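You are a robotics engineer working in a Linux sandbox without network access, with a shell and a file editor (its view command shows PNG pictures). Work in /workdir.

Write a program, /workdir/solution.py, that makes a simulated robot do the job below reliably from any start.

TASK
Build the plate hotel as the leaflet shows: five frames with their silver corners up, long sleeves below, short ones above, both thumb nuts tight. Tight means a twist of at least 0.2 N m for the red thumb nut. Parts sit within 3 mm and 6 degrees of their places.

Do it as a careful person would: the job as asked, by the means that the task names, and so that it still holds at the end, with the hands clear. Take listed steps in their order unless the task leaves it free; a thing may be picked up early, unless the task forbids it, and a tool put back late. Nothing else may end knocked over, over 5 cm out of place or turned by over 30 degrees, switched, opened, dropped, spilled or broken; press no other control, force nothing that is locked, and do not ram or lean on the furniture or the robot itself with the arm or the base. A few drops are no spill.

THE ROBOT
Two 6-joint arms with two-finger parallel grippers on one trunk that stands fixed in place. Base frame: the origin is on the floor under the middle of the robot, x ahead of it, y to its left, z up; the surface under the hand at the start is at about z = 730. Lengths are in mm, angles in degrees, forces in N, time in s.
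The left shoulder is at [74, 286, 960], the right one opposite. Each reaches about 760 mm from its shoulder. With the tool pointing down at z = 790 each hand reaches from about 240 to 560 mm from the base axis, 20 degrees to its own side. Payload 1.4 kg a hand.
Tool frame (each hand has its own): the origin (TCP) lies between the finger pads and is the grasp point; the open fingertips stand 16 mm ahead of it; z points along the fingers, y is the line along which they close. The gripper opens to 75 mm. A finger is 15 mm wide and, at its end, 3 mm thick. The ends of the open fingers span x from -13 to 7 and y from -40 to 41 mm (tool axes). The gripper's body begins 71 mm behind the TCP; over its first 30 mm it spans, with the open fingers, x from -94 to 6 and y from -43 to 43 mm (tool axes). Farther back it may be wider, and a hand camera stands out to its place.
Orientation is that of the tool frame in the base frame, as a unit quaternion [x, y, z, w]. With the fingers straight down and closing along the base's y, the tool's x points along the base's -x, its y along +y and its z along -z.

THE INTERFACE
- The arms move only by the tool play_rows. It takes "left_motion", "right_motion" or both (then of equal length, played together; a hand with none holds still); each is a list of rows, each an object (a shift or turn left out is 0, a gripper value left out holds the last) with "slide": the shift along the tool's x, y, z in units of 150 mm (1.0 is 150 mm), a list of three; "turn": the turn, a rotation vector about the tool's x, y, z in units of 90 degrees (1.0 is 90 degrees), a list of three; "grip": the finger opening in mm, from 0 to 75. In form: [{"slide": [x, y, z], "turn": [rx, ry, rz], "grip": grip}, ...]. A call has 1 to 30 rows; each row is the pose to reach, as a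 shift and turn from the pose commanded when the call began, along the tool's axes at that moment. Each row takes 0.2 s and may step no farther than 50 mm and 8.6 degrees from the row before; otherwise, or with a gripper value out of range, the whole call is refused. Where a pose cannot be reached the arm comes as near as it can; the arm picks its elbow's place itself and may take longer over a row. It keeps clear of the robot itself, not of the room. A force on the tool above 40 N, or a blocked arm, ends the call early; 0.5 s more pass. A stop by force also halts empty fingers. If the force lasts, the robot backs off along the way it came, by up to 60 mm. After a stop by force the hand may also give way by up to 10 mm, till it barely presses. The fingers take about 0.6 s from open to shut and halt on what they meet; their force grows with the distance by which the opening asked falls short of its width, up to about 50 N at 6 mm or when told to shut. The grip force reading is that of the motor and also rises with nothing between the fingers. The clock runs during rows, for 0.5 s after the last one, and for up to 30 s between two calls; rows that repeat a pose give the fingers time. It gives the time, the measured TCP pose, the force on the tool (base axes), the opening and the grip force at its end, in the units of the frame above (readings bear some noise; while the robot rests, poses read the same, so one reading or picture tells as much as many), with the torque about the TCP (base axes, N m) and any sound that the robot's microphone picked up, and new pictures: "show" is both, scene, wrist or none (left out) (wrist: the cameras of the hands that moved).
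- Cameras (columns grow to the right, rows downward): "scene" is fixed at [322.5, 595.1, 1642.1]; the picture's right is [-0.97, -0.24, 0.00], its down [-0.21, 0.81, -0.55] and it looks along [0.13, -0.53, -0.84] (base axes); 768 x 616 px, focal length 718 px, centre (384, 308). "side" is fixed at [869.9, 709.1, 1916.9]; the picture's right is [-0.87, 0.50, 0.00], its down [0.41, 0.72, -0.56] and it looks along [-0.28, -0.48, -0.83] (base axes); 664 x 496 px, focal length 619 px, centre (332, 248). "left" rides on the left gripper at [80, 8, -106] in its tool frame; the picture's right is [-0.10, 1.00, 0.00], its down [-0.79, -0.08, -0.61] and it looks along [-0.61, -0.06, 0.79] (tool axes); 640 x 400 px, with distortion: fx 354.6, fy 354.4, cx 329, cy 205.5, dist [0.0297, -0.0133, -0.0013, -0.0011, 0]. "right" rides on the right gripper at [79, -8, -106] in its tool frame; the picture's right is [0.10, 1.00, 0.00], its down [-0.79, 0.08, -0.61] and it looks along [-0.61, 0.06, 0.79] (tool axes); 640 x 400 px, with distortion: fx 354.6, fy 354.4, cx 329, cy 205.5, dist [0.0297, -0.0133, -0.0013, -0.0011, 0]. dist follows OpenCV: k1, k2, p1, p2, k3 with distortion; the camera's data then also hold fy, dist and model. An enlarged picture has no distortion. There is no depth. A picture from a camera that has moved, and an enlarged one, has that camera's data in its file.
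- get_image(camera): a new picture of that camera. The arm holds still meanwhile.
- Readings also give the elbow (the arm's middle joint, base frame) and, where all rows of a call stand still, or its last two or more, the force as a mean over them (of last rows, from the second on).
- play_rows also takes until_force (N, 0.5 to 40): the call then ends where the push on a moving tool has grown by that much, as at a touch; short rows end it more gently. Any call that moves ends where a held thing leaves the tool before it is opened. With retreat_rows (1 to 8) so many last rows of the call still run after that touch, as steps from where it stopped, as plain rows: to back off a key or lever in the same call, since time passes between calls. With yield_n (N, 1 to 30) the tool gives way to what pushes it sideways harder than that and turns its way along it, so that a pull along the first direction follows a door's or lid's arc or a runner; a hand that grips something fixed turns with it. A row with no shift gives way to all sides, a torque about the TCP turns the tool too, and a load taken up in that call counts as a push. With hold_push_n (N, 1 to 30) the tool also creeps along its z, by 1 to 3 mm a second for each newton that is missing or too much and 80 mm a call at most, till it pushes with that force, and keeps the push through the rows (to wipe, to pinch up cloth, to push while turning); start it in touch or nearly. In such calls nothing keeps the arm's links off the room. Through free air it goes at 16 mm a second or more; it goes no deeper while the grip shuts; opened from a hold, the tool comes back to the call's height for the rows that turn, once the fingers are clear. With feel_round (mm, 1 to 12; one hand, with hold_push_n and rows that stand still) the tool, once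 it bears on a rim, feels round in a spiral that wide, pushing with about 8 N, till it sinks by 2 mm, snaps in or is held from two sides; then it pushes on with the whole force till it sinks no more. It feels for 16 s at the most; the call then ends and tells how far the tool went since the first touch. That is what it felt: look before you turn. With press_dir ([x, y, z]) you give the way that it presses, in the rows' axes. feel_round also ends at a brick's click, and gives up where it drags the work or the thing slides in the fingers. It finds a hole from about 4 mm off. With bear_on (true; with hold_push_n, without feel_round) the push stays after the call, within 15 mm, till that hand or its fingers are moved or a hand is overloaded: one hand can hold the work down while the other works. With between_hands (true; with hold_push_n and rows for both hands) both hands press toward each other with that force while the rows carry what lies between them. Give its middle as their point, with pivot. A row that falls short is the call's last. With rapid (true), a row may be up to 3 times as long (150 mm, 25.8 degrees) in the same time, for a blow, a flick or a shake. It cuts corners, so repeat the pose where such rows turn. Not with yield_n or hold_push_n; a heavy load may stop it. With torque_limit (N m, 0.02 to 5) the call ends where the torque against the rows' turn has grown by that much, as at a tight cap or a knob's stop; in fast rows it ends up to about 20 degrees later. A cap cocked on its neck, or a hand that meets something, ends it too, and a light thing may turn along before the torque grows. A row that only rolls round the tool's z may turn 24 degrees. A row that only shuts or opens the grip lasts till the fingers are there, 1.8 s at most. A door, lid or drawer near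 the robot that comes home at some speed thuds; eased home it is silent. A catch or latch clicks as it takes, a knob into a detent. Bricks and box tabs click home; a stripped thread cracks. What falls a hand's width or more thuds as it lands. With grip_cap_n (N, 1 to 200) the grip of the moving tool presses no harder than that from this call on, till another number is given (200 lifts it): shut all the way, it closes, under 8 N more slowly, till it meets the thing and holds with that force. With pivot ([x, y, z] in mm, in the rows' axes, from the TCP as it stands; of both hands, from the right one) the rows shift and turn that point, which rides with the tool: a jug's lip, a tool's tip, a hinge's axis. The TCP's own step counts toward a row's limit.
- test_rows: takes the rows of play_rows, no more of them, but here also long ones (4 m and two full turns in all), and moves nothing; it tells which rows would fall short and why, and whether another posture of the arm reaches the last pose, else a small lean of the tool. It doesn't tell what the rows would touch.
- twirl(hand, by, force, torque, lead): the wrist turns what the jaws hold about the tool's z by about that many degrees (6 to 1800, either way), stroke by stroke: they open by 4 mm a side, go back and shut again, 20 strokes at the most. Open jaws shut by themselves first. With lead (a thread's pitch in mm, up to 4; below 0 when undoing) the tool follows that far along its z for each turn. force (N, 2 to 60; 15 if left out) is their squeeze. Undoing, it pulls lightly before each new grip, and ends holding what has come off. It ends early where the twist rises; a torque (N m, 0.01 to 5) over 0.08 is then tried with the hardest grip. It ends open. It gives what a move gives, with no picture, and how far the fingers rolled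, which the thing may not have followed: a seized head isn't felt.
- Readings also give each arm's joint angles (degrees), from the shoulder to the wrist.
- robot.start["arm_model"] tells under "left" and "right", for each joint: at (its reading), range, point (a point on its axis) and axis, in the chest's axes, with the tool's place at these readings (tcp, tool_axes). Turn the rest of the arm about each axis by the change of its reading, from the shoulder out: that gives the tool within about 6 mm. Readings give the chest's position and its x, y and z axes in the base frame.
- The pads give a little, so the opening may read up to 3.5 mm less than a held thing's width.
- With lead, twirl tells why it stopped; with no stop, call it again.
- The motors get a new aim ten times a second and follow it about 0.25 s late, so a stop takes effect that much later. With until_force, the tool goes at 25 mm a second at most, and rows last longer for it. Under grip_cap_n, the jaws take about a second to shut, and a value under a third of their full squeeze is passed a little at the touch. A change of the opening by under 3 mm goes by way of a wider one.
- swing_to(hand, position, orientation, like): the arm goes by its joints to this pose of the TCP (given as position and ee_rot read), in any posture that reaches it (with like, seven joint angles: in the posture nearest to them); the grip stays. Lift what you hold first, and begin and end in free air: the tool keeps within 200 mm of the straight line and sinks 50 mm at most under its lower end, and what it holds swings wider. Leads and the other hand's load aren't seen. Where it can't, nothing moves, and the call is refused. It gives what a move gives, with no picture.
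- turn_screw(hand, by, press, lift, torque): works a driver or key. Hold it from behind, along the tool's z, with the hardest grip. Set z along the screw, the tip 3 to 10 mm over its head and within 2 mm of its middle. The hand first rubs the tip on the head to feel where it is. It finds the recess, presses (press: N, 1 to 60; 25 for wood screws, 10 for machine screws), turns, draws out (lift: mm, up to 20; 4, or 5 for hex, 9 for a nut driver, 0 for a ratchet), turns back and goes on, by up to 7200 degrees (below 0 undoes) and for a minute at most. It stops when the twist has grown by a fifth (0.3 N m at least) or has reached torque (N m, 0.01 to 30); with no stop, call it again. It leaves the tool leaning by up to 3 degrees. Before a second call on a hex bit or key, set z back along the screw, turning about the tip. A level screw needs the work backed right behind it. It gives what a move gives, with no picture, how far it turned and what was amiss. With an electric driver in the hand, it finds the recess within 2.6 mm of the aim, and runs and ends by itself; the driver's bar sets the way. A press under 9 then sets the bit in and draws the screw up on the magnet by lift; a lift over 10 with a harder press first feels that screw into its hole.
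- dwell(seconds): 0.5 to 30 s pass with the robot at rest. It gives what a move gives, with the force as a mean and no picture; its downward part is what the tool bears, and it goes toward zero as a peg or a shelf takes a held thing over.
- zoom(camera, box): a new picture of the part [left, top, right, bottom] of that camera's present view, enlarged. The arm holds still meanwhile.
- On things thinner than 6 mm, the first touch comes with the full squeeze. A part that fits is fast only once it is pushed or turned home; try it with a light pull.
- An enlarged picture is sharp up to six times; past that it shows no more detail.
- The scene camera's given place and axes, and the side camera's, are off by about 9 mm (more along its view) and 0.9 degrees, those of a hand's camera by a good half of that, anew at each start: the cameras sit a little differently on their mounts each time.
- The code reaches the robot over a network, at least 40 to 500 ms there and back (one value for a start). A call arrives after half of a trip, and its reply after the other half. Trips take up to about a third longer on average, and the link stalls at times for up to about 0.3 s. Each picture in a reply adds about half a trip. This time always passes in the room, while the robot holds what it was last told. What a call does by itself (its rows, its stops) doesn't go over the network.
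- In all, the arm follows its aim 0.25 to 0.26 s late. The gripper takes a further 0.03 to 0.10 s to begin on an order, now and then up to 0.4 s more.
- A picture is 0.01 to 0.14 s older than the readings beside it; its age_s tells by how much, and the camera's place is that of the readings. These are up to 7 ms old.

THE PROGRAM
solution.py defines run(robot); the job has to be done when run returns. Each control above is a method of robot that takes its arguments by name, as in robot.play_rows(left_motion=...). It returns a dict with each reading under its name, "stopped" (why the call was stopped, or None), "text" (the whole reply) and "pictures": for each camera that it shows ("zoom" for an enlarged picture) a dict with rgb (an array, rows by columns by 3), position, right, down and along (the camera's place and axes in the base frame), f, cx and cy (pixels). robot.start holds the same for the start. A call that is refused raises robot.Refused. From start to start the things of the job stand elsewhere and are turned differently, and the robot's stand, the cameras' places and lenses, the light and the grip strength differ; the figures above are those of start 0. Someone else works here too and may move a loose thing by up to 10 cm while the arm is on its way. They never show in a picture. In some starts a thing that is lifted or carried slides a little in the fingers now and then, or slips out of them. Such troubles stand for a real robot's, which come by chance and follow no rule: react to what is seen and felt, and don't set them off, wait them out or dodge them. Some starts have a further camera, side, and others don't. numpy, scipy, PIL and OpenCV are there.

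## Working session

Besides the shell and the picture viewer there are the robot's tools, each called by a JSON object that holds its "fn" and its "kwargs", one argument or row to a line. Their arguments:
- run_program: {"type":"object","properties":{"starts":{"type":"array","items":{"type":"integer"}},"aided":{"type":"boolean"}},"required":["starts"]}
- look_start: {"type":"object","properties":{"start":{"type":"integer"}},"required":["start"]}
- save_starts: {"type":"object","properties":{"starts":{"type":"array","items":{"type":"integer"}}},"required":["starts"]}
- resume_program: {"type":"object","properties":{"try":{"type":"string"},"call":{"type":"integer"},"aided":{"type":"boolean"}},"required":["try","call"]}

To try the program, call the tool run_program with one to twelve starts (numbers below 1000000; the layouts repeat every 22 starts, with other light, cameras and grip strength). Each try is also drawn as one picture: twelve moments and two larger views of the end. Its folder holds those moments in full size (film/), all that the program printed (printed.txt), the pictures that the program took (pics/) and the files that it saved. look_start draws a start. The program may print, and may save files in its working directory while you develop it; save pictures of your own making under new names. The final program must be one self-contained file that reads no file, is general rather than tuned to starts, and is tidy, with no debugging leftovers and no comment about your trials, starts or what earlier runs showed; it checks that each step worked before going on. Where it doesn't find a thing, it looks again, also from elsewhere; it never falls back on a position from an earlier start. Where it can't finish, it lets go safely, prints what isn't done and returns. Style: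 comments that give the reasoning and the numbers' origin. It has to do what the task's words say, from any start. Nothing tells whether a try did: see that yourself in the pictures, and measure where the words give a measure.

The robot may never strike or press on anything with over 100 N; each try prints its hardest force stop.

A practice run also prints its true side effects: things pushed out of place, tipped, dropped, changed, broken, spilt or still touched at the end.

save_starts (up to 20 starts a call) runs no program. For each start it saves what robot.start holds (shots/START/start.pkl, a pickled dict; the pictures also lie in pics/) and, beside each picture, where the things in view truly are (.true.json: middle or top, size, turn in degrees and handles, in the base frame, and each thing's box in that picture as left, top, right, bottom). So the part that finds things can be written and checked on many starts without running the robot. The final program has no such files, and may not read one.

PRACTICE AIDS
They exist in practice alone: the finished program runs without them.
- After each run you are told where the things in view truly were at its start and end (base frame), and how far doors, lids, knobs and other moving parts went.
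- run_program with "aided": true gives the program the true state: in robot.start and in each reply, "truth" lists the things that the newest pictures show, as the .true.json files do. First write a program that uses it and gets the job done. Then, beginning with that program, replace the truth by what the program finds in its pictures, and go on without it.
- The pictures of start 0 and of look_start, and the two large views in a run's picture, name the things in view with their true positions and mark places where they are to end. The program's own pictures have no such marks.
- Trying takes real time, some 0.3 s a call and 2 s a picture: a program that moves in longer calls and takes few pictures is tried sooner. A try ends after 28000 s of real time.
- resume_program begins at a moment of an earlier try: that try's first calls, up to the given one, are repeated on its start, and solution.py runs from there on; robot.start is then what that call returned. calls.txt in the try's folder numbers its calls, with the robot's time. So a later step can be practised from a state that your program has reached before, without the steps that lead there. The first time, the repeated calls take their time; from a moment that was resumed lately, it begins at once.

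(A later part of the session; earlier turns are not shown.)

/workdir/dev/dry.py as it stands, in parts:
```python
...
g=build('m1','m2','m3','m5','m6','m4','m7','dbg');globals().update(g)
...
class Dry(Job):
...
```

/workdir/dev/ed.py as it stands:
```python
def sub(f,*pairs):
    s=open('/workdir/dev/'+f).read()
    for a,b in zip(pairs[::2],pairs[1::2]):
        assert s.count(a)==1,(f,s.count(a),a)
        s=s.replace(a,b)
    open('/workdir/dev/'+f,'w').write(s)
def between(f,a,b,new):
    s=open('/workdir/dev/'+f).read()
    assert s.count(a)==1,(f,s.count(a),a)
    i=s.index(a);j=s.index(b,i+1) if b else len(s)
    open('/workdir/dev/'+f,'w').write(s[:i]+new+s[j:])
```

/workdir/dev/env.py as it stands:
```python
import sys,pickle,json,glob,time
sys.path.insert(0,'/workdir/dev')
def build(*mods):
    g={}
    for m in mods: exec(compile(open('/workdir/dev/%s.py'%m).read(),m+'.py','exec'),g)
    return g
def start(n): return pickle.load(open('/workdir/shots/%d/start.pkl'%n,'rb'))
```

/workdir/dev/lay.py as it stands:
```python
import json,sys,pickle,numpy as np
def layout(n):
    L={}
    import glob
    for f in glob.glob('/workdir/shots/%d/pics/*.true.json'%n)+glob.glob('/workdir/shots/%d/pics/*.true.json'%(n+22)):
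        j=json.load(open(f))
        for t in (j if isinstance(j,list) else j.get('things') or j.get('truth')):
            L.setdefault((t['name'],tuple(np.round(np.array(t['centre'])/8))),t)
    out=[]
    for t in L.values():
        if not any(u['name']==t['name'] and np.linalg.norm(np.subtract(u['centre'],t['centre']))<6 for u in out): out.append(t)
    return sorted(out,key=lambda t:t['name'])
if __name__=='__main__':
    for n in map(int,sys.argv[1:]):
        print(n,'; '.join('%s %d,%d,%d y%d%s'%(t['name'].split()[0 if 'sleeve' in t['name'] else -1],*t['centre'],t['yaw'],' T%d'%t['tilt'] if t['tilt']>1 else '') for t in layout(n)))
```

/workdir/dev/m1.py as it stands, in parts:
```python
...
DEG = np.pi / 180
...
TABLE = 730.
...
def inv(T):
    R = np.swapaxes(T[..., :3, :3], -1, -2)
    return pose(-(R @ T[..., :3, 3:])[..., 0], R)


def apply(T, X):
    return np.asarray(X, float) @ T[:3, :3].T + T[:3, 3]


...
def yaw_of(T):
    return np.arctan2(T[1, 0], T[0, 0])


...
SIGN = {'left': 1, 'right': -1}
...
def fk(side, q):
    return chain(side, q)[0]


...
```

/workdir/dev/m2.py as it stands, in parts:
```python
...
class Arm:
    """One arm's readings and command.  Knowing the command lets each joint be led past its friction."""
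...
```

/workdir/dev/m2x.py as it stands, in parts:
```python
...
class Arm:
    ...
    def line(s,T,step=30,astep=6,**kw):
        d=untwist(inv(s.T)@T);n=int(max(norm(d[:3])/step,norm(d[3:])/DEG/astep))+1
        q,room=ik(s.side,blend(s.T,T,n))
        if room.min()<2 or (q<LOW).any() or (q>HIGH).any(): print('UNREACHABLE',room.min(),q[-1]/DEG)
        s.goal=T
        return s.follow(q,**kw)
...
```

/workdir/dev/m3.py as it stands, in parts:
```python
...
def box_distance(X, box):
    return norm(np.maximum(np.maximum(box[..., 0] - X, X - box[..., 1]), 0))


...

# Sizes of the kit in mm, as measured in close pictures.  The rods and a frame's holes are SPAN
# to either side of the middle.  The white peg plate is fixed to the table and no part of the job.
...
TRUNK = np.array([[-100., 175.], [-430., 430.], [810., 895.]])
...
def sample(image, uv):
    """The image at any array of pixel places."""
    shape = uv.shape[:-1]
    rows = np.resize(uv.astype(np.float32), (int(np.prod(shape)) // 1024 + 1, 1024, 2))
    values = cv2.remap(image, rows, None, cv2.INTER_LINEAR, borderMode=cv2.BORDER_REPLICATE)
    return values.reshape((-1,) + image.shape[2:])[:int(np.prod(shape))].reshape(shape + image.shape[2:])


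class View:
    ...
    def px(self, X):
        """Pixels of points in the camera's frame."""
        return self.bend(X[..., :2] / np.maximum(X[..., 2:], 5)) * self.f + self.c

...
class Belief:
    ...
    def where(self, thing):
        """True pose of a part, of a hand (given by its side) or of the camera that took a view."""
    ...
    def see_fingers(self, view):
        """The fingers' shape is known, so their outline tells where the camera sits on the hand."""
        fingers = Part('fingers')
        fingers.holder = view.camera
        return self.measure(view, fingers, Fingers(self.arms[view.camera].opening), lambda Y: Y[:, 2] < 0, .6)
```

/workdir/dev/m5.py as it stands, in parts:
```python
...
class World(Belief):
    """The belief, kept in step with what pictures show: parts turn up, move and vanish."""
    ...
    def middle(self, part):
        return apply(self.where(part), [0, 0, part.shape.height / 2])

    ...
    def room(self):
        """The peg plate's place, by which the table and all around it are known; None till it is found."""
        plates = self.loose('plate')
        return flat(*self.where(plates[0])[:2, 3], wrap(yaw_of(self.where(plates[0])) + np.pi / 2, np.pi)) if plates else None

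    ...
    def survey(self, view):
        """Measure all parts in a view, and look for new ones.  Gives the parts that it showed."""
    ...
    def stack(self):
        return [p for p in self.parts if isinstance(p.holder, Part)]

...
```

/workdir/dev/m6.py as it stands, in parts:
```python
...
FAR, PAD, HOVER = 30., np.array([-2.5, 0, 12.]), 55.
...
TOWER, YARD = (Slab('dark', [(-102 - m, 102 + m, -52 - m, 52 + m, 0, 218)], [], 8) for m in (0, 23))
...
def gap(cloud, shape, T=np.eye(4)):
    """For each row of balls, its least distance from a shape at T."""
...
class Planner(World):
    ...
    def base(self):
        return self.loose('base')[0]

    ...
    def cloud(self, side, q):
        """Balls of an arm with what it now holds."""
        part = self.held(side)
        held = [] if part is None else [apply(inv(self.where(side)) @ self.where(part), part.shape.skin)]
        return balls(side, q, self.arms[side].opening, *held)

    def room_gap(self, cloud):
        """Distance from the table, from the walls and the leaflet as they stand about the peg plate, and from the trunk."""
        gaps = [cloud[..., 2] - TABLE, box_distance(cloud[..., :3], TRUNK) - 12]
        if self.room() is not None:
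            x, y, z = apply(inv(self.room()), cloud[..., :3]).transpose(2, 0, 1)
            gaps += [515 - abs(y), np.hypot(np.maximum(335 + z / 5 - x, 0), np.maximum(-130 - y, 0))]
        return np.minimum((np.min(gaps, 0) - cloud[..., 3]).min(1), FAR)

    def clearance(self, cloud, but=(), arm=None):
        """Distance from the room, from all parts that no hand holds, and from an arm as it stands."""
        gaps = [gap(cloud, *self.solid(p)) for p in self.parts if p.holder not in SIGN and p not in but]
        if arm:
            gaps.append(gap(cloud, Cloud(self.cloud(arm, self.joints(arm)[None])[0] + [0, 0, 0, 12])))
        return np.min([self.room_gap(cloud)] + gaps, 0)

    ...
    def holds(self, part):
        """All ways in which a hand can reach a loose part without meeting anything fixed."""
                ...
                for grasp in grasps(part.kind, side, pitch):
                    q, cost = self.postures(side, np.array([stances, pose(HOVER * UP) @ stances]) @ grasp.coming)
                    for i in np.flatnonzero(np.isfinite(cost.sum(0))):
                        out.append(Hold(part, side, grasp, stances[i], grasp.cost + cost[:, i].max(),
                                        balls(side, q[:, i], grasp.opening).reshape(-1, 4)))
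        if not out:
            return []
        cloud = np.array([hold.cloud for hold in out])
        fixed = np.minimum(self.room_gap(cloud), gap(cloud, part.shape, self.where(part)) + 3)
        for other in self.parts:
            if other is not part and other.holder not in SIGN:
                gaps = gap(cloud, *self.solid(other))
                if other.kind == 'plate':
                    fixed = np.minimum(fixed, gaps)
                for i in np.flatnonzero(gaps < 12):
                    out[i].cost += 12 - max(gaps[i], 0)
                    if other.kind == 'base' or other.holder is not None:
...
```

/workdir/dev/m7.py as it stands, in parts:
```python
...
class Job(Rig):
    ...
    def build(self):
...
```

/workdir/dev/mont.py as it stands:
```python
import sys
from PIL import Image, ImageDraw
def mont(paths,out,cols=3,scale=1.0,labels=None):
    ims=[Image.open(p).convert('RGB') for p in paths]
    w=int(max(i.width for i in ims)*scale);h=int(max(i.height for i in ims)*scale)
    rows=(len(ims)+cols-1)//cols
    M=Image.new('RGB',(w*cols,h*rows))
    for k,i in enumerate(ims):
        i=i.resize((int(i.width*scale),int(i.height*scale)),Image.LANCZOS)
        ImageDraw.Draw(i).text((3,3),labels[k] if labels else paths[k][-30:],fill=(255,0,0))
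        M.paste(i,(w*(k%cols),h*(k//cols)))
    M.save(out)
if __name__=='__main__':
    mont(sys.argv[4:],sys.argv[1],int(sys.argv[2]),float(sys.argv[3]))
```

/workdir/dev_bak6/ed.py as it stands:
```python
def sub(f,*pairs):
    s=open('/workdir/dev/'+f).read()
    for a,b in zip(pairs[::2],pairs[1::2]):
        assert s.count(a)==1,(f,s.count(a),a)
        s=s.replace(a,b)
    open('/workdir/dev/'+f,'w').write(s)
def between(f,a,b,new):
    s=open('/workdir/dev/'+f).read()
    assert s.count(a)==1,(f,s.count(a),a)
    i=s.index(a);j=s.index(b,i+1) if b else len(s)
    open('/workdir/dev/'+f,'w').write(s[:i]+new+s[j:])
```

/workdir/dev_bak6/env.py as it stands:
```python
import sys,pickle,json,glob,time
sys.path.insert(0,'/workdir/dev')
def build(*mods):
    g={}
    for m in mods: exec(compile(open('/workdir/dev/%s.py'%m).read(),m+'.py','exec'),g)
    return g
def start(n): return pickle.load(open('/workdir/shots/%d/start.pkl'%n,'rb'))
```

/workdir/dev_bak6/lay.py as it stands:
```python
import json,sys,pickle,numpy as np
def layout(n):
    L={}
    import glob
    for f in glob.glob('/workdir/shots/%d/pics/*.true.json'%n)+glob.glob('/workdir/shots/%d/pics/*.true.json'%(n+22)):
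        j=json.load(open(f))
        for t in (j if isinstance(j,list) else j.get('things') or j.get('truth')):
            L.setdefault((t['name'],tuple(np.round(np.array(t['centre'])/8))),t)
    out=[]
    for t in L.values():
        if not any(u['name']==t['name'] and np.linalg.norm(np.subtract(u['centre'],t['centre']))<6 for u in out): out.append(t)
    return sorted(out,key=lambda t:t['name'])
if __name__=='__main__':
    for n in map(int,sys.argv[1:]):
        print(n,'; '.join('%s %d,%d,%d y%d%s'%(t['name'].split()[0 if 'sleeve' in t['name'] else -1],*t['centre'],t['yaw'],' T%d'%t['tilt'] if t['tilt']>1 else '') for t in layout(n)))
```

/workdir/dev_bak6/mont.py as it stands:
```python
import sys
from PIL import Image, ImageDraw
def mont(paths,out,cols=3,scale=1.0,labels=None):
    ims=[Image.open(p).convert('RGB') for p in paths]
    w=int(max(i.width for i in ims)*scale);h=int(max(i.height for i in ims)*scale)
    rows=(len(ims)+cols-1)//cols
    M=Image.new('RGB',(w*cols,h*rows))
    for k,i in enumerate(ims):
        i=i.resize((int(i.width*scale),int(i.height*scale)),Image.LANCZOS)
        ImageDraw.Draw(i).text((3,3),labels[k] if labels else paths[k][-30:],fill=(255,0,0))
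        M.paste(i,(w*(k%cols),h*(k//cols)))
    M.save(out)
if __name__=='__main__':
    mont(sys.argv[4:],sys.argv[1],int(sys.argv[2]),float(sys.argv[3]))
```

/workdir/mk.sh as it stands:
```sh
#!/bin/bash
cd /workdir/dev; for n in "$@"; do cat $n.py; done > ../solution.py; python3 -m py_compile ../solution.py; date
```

```bash
cd /workdir/dev; export OMP_NUM_THREADS=1; cat > x1.py <<'EOF'
from dry import *
import traceback
n=sys.argv[1];n,seed=(list(map(int,n.split(':')))+[0])[:2]
g['OUT'][0]=open('/tmp/x1.txt','w');j=Dry(n,seed)
def att(a):
    a();return True
j.attempt=att
try: j.build()
except Mishap as e:
    traceback.print_exc(limit=-4)
    tb=sys.exc_info()[2]
    while tb.tb_next: tb=tb.tb_next
    L=tb.tb_frame.f_locals;w=j.world
    if 'stops' in L:
        print('ends',L['ends']/DEG,'least',L['least'],'tips',L['tips'],[len(s) for s in L['stops']])
        for k in (0,1):
            print(k,[(fk(L['side'],q)[:3,3].round(),round(L['shortfall'](tuple(L['ends'][k]),tuple(q)),2)) for q in L['stops'][k]][:12])
        print(sorted(round(max(L['shortfall'](tuple(p[i]),tuple(p[i+1])) for i in range(3)),2) for p in L['paths'][:300])[:5])
    else:
        print(L['part'].kind,w.middle(L['part']),L['sides'],len(L['holds']))
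        for h in L['holds'][:10]: print(h.side,round(h.cost),round(h.grasp.tilt/DEG),round(yaw_of(h.stance)/DEG),[(b.kind,w.middle(b)) for b in h.blockers])
        H=w.holds(L['part']);print('all',[(h.side[0],round(h.grasp.tilt/DEG),round(yaw_of(h.stance)/DEG),round(gap(h.cloud[None],TOWER,w.where(w.base()))[0])) for h in H][:30])
EOF
(python3 x1.py 3 > /tmp/a.txt 2>&1 & python3 x1.py 21 > /tmp/b.txt 2>&1; wait); cat /tmp/a.txt /tmp/b.txt | grep -v "^    \|File" | cut -c1-900
```

```text
Traceback (most recent call last):
Mishap: there is no clear way for the right arm
ends [[  7.37  61.83 -25.86   4.34   6.4    5.4 ]
 [  4.43  35.54  17.49  42.23  49.8   96.88]] least [-2. 30.] tips [[ 697.53 -232.14  800.8 ]
 [ 421.   -371.2   800.8 ]] [36, 55]
0 [(array([ 698., -232.,  801.]), -0.5), (array([ 588., -246., 1051.]), 1.41), (array([ 509., -256.,  961.]), 1.42), (array([ 509., -256., 1051.]), 1.43), (array([ 707., -302.,  801.]), 1.34), (array([ 707., -302.,  841.]), 1.45), (array([ 707., -302.,  891.]), 1.49), (array([ 707., -302.,  961.]), 1.43), (array([ 657., -308.,  801.]), 1.44), (array([ 657., -308.,  841.]), 1.44), (array([ 657., -308.,  891.]), 1.41), (array([ 657., -308.,  961.]), 1.46)]
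1 [(array([ 421., -371.,  801.]), -0.36), (array([ 421., -371.,  841.]), -0.36), (array([ 421., -371.,  891.]), -0.36), (array([ 421., -371.,  961.]), -0.36), (array([ 371., -375.,  801.]), -0.36), (array([ 371., -375.,  841.]), -0.36), (array([ 371., -375.,  891.]), -0.36), (array([ 371., -375.,  961.]), -0.36), (array([ 311., -380.,  801.]), -0.36), (array([ 311., -380.,  841.]), -0.36), (array([ 311., -380.,  891.]), -0.36), (array([ 311., -380.,  961.]), -0.36)]
[1.34, 1.34, 1.34, 1.34, 1.34]
Traceback (most recent call last):
Mishap: a long sleeve cannot be fetched
long [648.  54. 750.] ['left'] 0
all []
```

```bash
cd /workdir; rm -f /tmp/m.png; python3 dev/mont.py /tmp/m.png 3 0.75 $(for n in 3 21 9; do ls shots/$n/pics/*scene.png; done) $(for n in 25 11 19; do ls shots/$n/pics/*scene.png; done)
```

```text
(no output)
```

View /tmp/m.png

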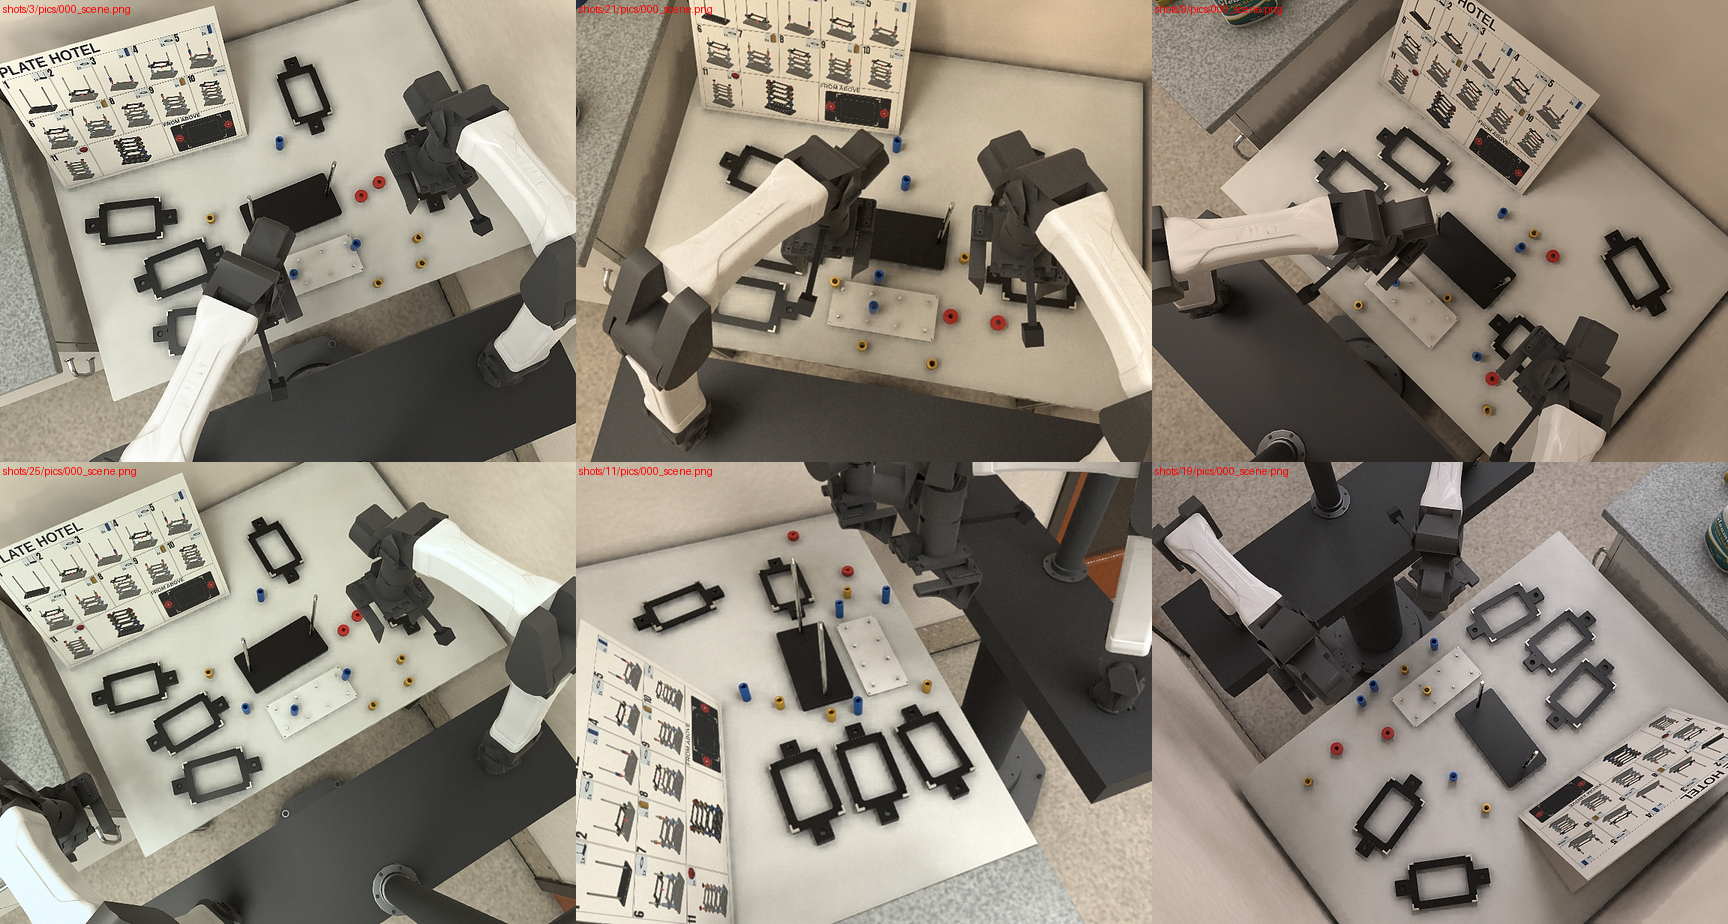

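```bash
cd /workdir/dev; export OMP_NUM_THREADS=1; cat > x2.py <<'EOF'
from env import *
g=build('m1','m2','m3','m5','m6','m4','m7','dbg');globals().update(g)
ims=[]
for n in map(int,sys.argv[1:]):
    s=start(n);arms={k:Arm(k,s) for k in SIGN};B=World(arms);V={k:View(k,p) for k,p in s['pictures'].items()}
    for k in SIGN: B.mounts[k]=inv(arms[k].read_pose)@V[k].given;B.see_fingers(V[k])
    for k in ('scene','side','left','right'):
        if k in V: B.survey(V[k])
    if B.room() is None: print(n,'no plate');continue
    xs,ys=np.arange(560,-160,-2.),np.arange(560,-560,-2.)
    G=np.stack(np.meshgrid(xs,ys,0,indexing='ij'),-1)[:,:,0]
    v=V['scene'];im=sample(v.rgb,v.px(apply(inv(B.where(v))@B.room(),G)))[...,::-1].copy()
    P=lambda x,y:(int((560-y)/2),int((560-x)/2))
    for x in (-125,335,400,500): cv2.line(im,P(x,560),P(x,-560),(0,0,255) if x!=400 else (255,0,0),1)
    for y in (-490,-130,-50,0,490): cv2.line(im,P(560,y),P(-160,y),(0,0,255) if y not in(-50,0) else (255,0,0),1)
    cv2.putText(im,'%d %s'%(n,B.room()[:2,3].round()),(5,20),0,.6,(0,255,255),2);ims.append(im)
cv2.imwrite('/tmp/m.png',np.vstack([np.hstack(ims[i:i+3]) for i in range(0,len(ims)-2,3)]))
EOF
rm -f /tmp/m.png; python3 x2.py 3 21 9 19 4 13 0 16 18
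```

```text
(no output)
```

View /tmp/m.png

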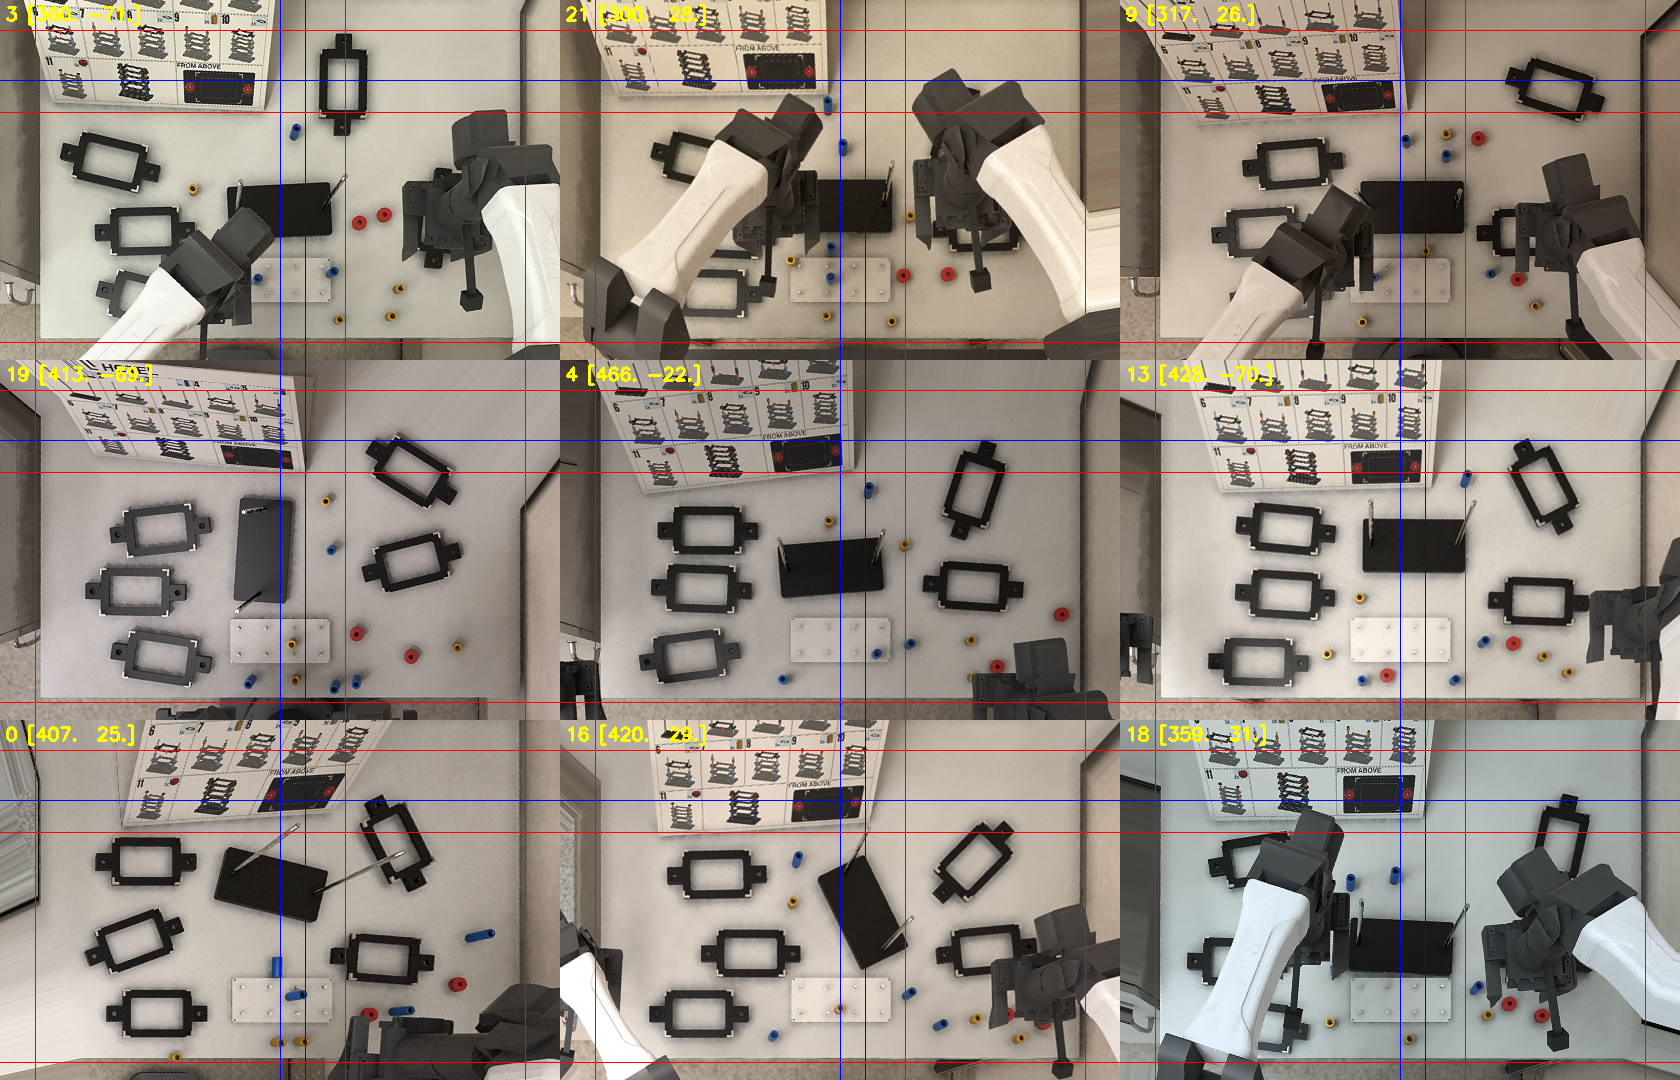

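```bash
cd /workdir/dev; export OMP_NUM_THREADS=1; python3 - <<'EOF'
import sys
sys.path.insert(0,'/workdir/dev')
from ed import *
between('m6.py','    def room_gap(self, cloud):','    def clearance(self','''    def room_gap(self, cloud, leaflet=True):
        """Distance from the table, from the trunk, and from the walls and the leaflet as they stand about the peg plate.

        The leaflet leans back from somewhere beyond 295 mm.  A part that lies farther off shows that it isn't there."""
        gaps = [cloud[..., 2] - TABLE, box_distance(cloud[..., :3], TRUNK) - 12]
        if self.room() is not None:
            x, y, z = apply(inv(self.room()), cloud[..., :3]).transpose(2, 0, 1)
            gaps += [515 - abs(y), np.maximum(295 + z / 5 - x, -90 - y)][:1 + leaflet]
        return np.minimum((np.min(gaps, 0) - cloud[..., 3]).min(1), FAR)

''')
sub('m6.py',"fixed = np.minimum(self.room_gap(cloud), gap(","fixed = np.minimum(self.room_gap(cloud, leaflet=False), gap(")
EOF
(python3 dry.py 3 0 4 5 6 7 8 10 11 12 > /tmp/a.txt 2>&1 &  python3 dry.py 21 1 13 14 15 16 17 18 19 20 > /tmp/b.txt 2>&1; wait); cat /tmp/a.txt /tmp/b.txt
```

```text
3 OK  907s cpu30 Lf40 Rl38 Ll38 Rf34 Rl38 Ll38 Lf40 Rs38 Ls38 (Rf40) Lf40 Rs38 Ls38 (Rf50) Rf40 Rn38 (Rn38) Ln38
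0 FAIL  a frame cannot be fetched. 54s cpu107 ! ! ! ! !
4 OK  the right hand cannot reach so far.  the left hand cannot reach so far. 1028s cpu29 (Lf34) BASE575,120,-72@90,90 (Rs54) (Rl58) BASE575,0,-89@90,90 Lf40 Ll38 Rl38 Lf40 Rl38 Ll38 Rf40 Rs38 Ls38 Lf40 Rs38 Ls50 (Rf50) Rf40 Rn38 ! (Rn38) Ln38 !
5 OK  the right hand cannot reach so far. 884s cpu27 BASE524,30,-89@90,90 Lf34 Rl38 Ll38 Lf40 Rl38 Ll38 Rf40 Rs38 Ls38 Lf40 Rs38 Ls38 Rf40 Rn38 ! Ln33
6 OK  936s cpu33 (Ll38) (Rl38) (Ls20) Rf40 Rl44 Ll38 Lf34 Rl38 Ll38 Rf40 Ls38 Rs10 Lf40 Ls38 Rs38 (Rf40) Lf34 Rn38 Ln38
7 OK  the left hand cannot reach so far. 935s cpu30 (Rf34) BASE524,-30,-90@90,90 Lf40 Rl38 Ll38 Rf34 Rl38 Ll38 Lf40 Ls50 Rs38 Lf40 Rs38 Ls38 (Rf50) Rf34 Rn38 (Rn38) Ln38 !
8 OK  886s cpu26 (Ll38) BASE525,0,90@90,90 Lf40 Ll38 Rl38 Lf40 Ll38 Rl38 Rf40 Rs38 Ls38 Lf40 Rs38 Ls38 Rf50 Ln38 Rn38
10 OK  the right hand cannot reach so far.  the left hand cannot reach so far. 859s cpu22 Lf40 Rl38 Ll38 Rf40 Rl38 Ll38 Lf40 Rs38 Ls38 Lf40 Rs38 Ls38 Rf40 Rn38 ! Ln50 !
11 OK  908s cpu32 (Ls38) Rf34 Rl38 Ll38 Lf40 Ll38 Rl38 Lf40 Ls38 Rs38 (Rf40) Lf34 Rs38 Ls38 (Rf40) Rf34 Rn38 Ln38
12 OK  the right hand cannot reach so far.  the left hand cannot reach so far. 917s cpu27 (Rl38) BASE554,30,-108@90,90 Lf40 Ll44 Rl38 Lf40 Rl38 Ll38 Lf40 Rs38 Ls38 Rf40 Ls0 Rs38 Rf40 Rn38 ! Ln38 !
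21 OK  909s cpu29 Lf34 Ll38 Rl38 Rf34 (Ll33) Rl38 Ll44 Lf34 Rs38 Ls38 (Rf40) Lf34 Ls38 Rs38 (Rf34) Rf34 Rn38 Ln38
1 OK  the right hand cannot reach so far.  the left hand cannot reach so far. 945s cpu28 (Ls44) (Rl20) (Ll50) Lf40 Ll10 Rl38 Lf40 Ll38 Rl38 Rf40 Ls38 Rs38 Lf40 Rs38 Ls38 (Rf50) Rf40 Rn38 ! Ln38 !
13 OK  the left hand cannot reach so far. 902s cpu26 (Ls38) BASE525,-60,89@90,90 Rf40 Rl50 Ll38 Lf40 Rl38 Ll38 Lf40 Rs38 Ls38 Lf40 Rs38 Ls38 Rf45 Rn38 Ln38 !
14 OK  the right hand cannot reach so far.  the left hand cannot reach so far. 912s cpu24 BASE554,0,-89@90,90 Lf40 Rl38 Ll38 Lf40 Rl38 Ll38 Rf40 Rs38 Ls38 Lf40 Rs38 Ls38 (Rf50) Rf40 Rn38 ! Ln38 !
15 OK  the right hand cannot reach so far.  the left hand cannot reach so far. 918s cpu25 BASE554,0,90@90,90 Lf40 Rl38 Ll38 Lf40 Rl38 Ll38 Rf40 Ls38 Rs38 Lf40 Rs38 Ls38 (Rf50) Rf40 Rn38 ! Ln38 !
16 OK  the right hand cannot reach so far. 913s cpu24 BASE555,-30,89@90,90 Rf40 Ll44 Rl38 Lf40 Rl38 Ll38 Lf40 Ls38 Rs38 Lf40 Rs38 Ls38 (Rf40) Rf40 Rn38 ! Ln50
17 OK  903s cpu32 (Rl38) Rf40 Ll38 Rl38 Lf40 Ll38 Rl38 Lf40 Ls44 Rs38 (Rf40) Lf40 Rs38 Ls38 (Rf40) Rf40 Rn38 Ln38
18 OK  908s cpu31 Lf34 Ll38 Rl38 Rf34 Ll38 (Ll38) Rl38 Lf40 Ls38 Rs38 (Lf34) Lf34 Ls38 Rs38 (Rf40) Rf34 Rn38 Ln38
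19 OK  the right hand cannot reach so far.  the left hand cannot reach so far. 899s cpu24 BASE554,-30,90@90,90 Lf40 Rl38 Ll38 Lf40 Rl38 Ll38 Rf40 Rs38 Ls38 Lf40 Rs44 Ls38 Rf45 Rn38 ! Ln38 !
20 OK  910s cpu29 (Ll38) (Rl50) BASE524,0,-90@90,90 Lf40 Rl38 Ll38 Rf40 Rl38 Ll38 Lf40 Rs38 Ls38 Lf40 Rs38 Ls38 Rf45 Rn38 Ln50
```

```bash
cd /workdir && wc -l dev/m*.py dev/dbg.py && cat all.sh
```

```text
   132 dev/m1.py
    84 dev/m2.py
    63 dev/m2x.py
   554 dev/m3.py
   185 dev/m4.py
   188 dev/m5.py
    25 dev/m5a.py
   477 dev/m6.py
   481 dev/m7.py
    14 dev/mont.py
    80 dev/dbg.py
  2283 total
#!/bin/bash
cd /workdir; ./mk.sh m1 m2 m3 m5 m6 m4 m7 dbg
```

```bash
cd /workdir && cat dev/m1.py dev/m2.py
```

```text
from functools import lru_cache
from itertools import product

import cv2
import numpy as np
from scipy.spatial.transform import Rotation

DEG = np.pi / 180
UP = np.array([0., 0., 1.])
TABLE = 730.


# ---------------------------------------------------------------- poses

def rot(v):
    return cv2.Rodrigues(np.asarray(v, float))[0]


def about(axis, angle):
    """Rotation matrices about a coordinate axis, for any array of angles."""
    c, s = np.cos(angle), np.sin(angle)
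    R = np.zeros(np.shape(angle) + (3, 3))
    i, j = (axis + 1) % 3, (axis + 2) % 3
    R[..., axis, axis] = 1
    R[..., i, i] = R[..., j, j] = c
    R[..., j, i], R[..., i, j] = s, -s
    return R


def pose(p=(0, 0, 0), R=np.eye(3)):
    p = np.asarray(p, float)
    T = np.zeros(np.broadcast_shapes(p.shape[:-1], R.shape[:-2]) + (4, 4))
    T[..., :3, :3], T[..., :3, 3], T[..., 3, 3] = R, p, 1
    return T


def flat(x, y, yaw=0., z=TABLE):
    return pose([x, y, z], about(2, yaw))


def inv(T):
    R = np.swapaxes(T[..., :3, :3], -1, -2)
    return pose(-(R @ T[..., :3, 3:])[..., 0], R)


def apply(T, X):
    return np.asarray(X, float) @ T[:3, :3].T + T[:3, 3]


def twist(x):
    return pose(x[:3], rot(x[3:]))


def untwist(T):
    return np.r_[T[:3, 3], Rotation.from_matrix(T[:3, :3]).as_rotvec()]


def shifted(T, d):
    return pose(d) @ T


def yaw_of(T):
    return np.arctan2(T[1, 0], T[0, 0])


def wrap(a, period=2 * np.pi):
    return (a + period / 2) % period - period / 2


def norm(v):
    return np.linalg.norm(v, axis=-1)


def blend(A, B, n):
    """n poses on the straight way from A (left out) to B."""
    d = untwist(inv(A) @ B)
    return np.array([A @ twist(d * k / n) for k in range(1, n + 1)])


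def tool(p, azimuth, tilt, roll=0.):
    """Tool pose at p that points `tilt` off straight down, toward `azimuth`."""
    return pose(p, about(2, azimuth) @ about(1, -tilt) @ np.diag([-1., 1, -1]) @ about(2, roll))


# ---------------------------------------------------------------- arms

# Link lengths as robot.start["arm_model"] gives them.  The joints are counted alike on both
# arms here, from the posture with the upper arm upright and forearm and hand level.
SIGN = {'left': 1, 'right': -1}
SHOULDER, UPPER, FOREARM, WRIST, HAND = 20., 264., np.array([245.1, 0, 60.1]), 74., np.array([44., 0, 166.4])
LINK_TO_TOOL = np.array([[0, 0, 1], [0, 1, 0], [-1, 0, 0.]])
LOW, HIGH = np.array([-140, -88, -88, -88, -88, -118]) * DEG, np.array([140, 118, 85, 88, 88, 118]) * DEG


def root(side):
    return np.array([60., 300. * SIGN[side], 960.])


def chain(side, q):
    """Tool pose, and the place and axis of each joint, for any array of joint angles."""
    R0 = about(2, q[..., 0])
    R1 = R0 @ about(1, q[..., 1])
    R2 = R1 @ about(1, q[..., 2])
    R3 = R2 @ about(1, q[..., 3])
    R = R3 @ about(2, -q[..., 4]) @ about(0, q[..., 5]) @ LINK_TO_TOOL
    shoulder = root(side) + SHOULDER * R0[..., 0]
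    elbow = shoulder + UPPER * R1[..., 2]
    knuckle = elbow + R2 @ FOREARM
    wrist = knuckle + WRIST * R3[..., 0]
    places = np.stack([0 * wrist + root(side), shoulder, elbow, knuckle, wrist, wrist], -2)
    axes = np.stack([R0[..., 2], R0[..., 1], R0[..., 1], R0[..., 1], -R3[..., 2], R[..., 2]], -2)
    return pose(wrist + R @ HAND, R), places, axes


def fk(side, q):
    return chain(side, q)[0]


def ik(side, T):
    """Joint angles for any array of tool poses, and the room (mm) left at full stretch."""
    w = T[..., :3, 3] - T[..., :3, :3] @ HAND - root(side)
    q0 = np.arctan2(w[..., 1], w[..., 0])
    M = about(2, -q0) @ T[..., :3, :3] @ LINK_TO_TOOL.T
    pitch = np.arctan2(-M[..., 2, 0], M[..., 0, 0])
    r = np.hypot(w[..., 0], w[..., 1]) - SHOULDER - WRIST * np.cos(pitch)
    z = w[..., 2] + WRIST * np.sin(pitch)
    d, fore = np.hypot(r, z), norm(FOREARM)
    q1 = np.arctan2(r, z) - np.arccos(np.clip((d * d + UPPER ** 2 - fore ** 2) / (2 * d * UPPER), -1, 1))
    q2 = np.arccos(np.clip((d * d - UPPER ** 2 - fore ** 2) / (2 * UPPER * fore), -1, 1))
    q2 = q2 - np.arctan2(FOREARM[0], FOREARM[2])
    q = [q0, q1, q2, pitch - q1 - q2, -np.arcsin(np.clip(M[..., 1, 0], -1, 1)), np.arctan2(-M[..., 1, 2], M[..., 1, 1])]
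    return np.stack(q, -1), UPPER + fore - d


# The joints act like springs behind dry friction.  A load bends each by torque / STIFFNESS (N m per rad);
# it rests short of its command by FRICTION, and by what the share GEAR_LOSS of its torque would bend it.
STIFFNESS = np.array([80., 80., 80., 10., 10., 10.])
FRICTION, GEAR_LOSS = np.repeat([.27, .57], 3) * DEG, np.repeat([.155, .06], 3)
# The link trails its motor by this play.
LASH = np.array([.16, .03, .03, .03, .04, .04]) * DEG


# A load is a force (N, in the room's axes) on a point of the tool.
NO_LOAD, GRAVITY = (np.zeros(3), np.zeros(3)), -9.81 * UP


class Arm:
    """One arm's readings and command.  Knowing the command lets each joint be led past its friction."""

    def __init__(self, side, reply):
        self.side, self.load = side, NO_LOAD
        self.read(reply)
        self.command, self.astray = self.q, True
        self.way, self.moved = np.zeros(6), np.zeros(6, bool)
        self.play, self.passed = np.zeros(6), self.q

    def read(self, reply):
        side = self.side
        self.read_pose = pose(reply[side + '_position'], Rotation.from_quat(reply[side + '_ee_rot']).as_matrix())
        self.q, self.opening = ik(side, self.read_pose)[0], reply[side + '_opening']

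    def pass_to(self, q):
        """Keep track of how far each joint's play is taken up, from -1 to 1, as it goes on to q without turning back."""
        self.play, self.passed = np.clip(self.play + (q - self.passed) / LASH.max(), -1, 1), q

    def torques(self, q, own=True):
        """The torque on each joint (N m), from the load and from rough masses of the links."""
        T, places, axes = chain(self.side, q)
        forces = [(self.load[0], apply(T, self.load[1]), 6)]
        if own:
            forces += [(m * GRAVITY, places[i:i + 2].mean(0), i + 1) for i, m in ((1, 1.2), (2, 1.), (3, .45), (4, .4))]
            forces += [(.65 * GRAVITY, apply(T, [-40, 0, -85]), 6)]
        return sum((np.cross(p - places, F) * axes).sum(1) * (np.arange(6) < n) for F, p, n in forces) / 1000

    def lead(self, q):
        """The command, less q, at which no joint is pulled either way."""
        return -self.torques(q, own=False) / STIFFNESS

    def friction(self, q):
        return FRICTION + GEAR_LOSS * abs(self.torques(q)) / STIFFNESS

    def lag(self):
        return self.command - self.q - self.lead(self.q)

    def strain(self):
        """How much farther than by friction the joints that have just moved stay behind."""
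        return (self.lag() - self.way * self.friction(self.q)) * self.moved

    def commands(self, path):
        """Commands that take the links along a path; a joint that needn't move keeps its own."""
        at, own, out = self.q - LASH * self.play, self.q + self.lag(), []
        self.moved = np.zeros(6, bool)
        for q in path:
            way = np.sign(q - at)
            go = abs(q - at) > np.where(way == self.way, .03, .2) * DEG
            self.pass_to(np.where(go & self.moved & (way != self.way), at + LASH * self.way, self.passed))
            self.way, at, self.moved = np.where(go, way, self.way), np.where(go, q, at), self.moved | go
            out.append(self.lead(q) + np.where(self.moved, at + self.way * (self.friction(q) + LASH), own))
        return out


def rows_for(side, start, commands, grip):
    first = inv(fk(side, start))
    rows = [untwist(first @ fk(side, c)) for c in commands]
    return [dict(slide=(d[:3] / 150).tolist(), turn=(d[3:] / (90 * DEG)).tolist(), **grip) for d in rows]


def subdivided(tracks, starts):
    """Add commands to tracks of equal length till no row steps farther than allowed."""
    out = {side: [starts[side]] for side in tracks}
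    for step in zip(*tracks.values()):
        gaps = [untwist(inv(fk(side, out[side][-1])) @ fk(side, c)) for side, c in zip(tracks, step)]
        n = int(max(max(norm(d[:3]) / 47, norm(d[3:]) / (8.2 * DEG)) for d in gaps)) + 1
        for side, c in zip(tracks, step):
            out[side] += list(np.linspace(out[side][-1], c, n + 1)[1:])
    return {side: track[1:] for side, track in out.items()}
```

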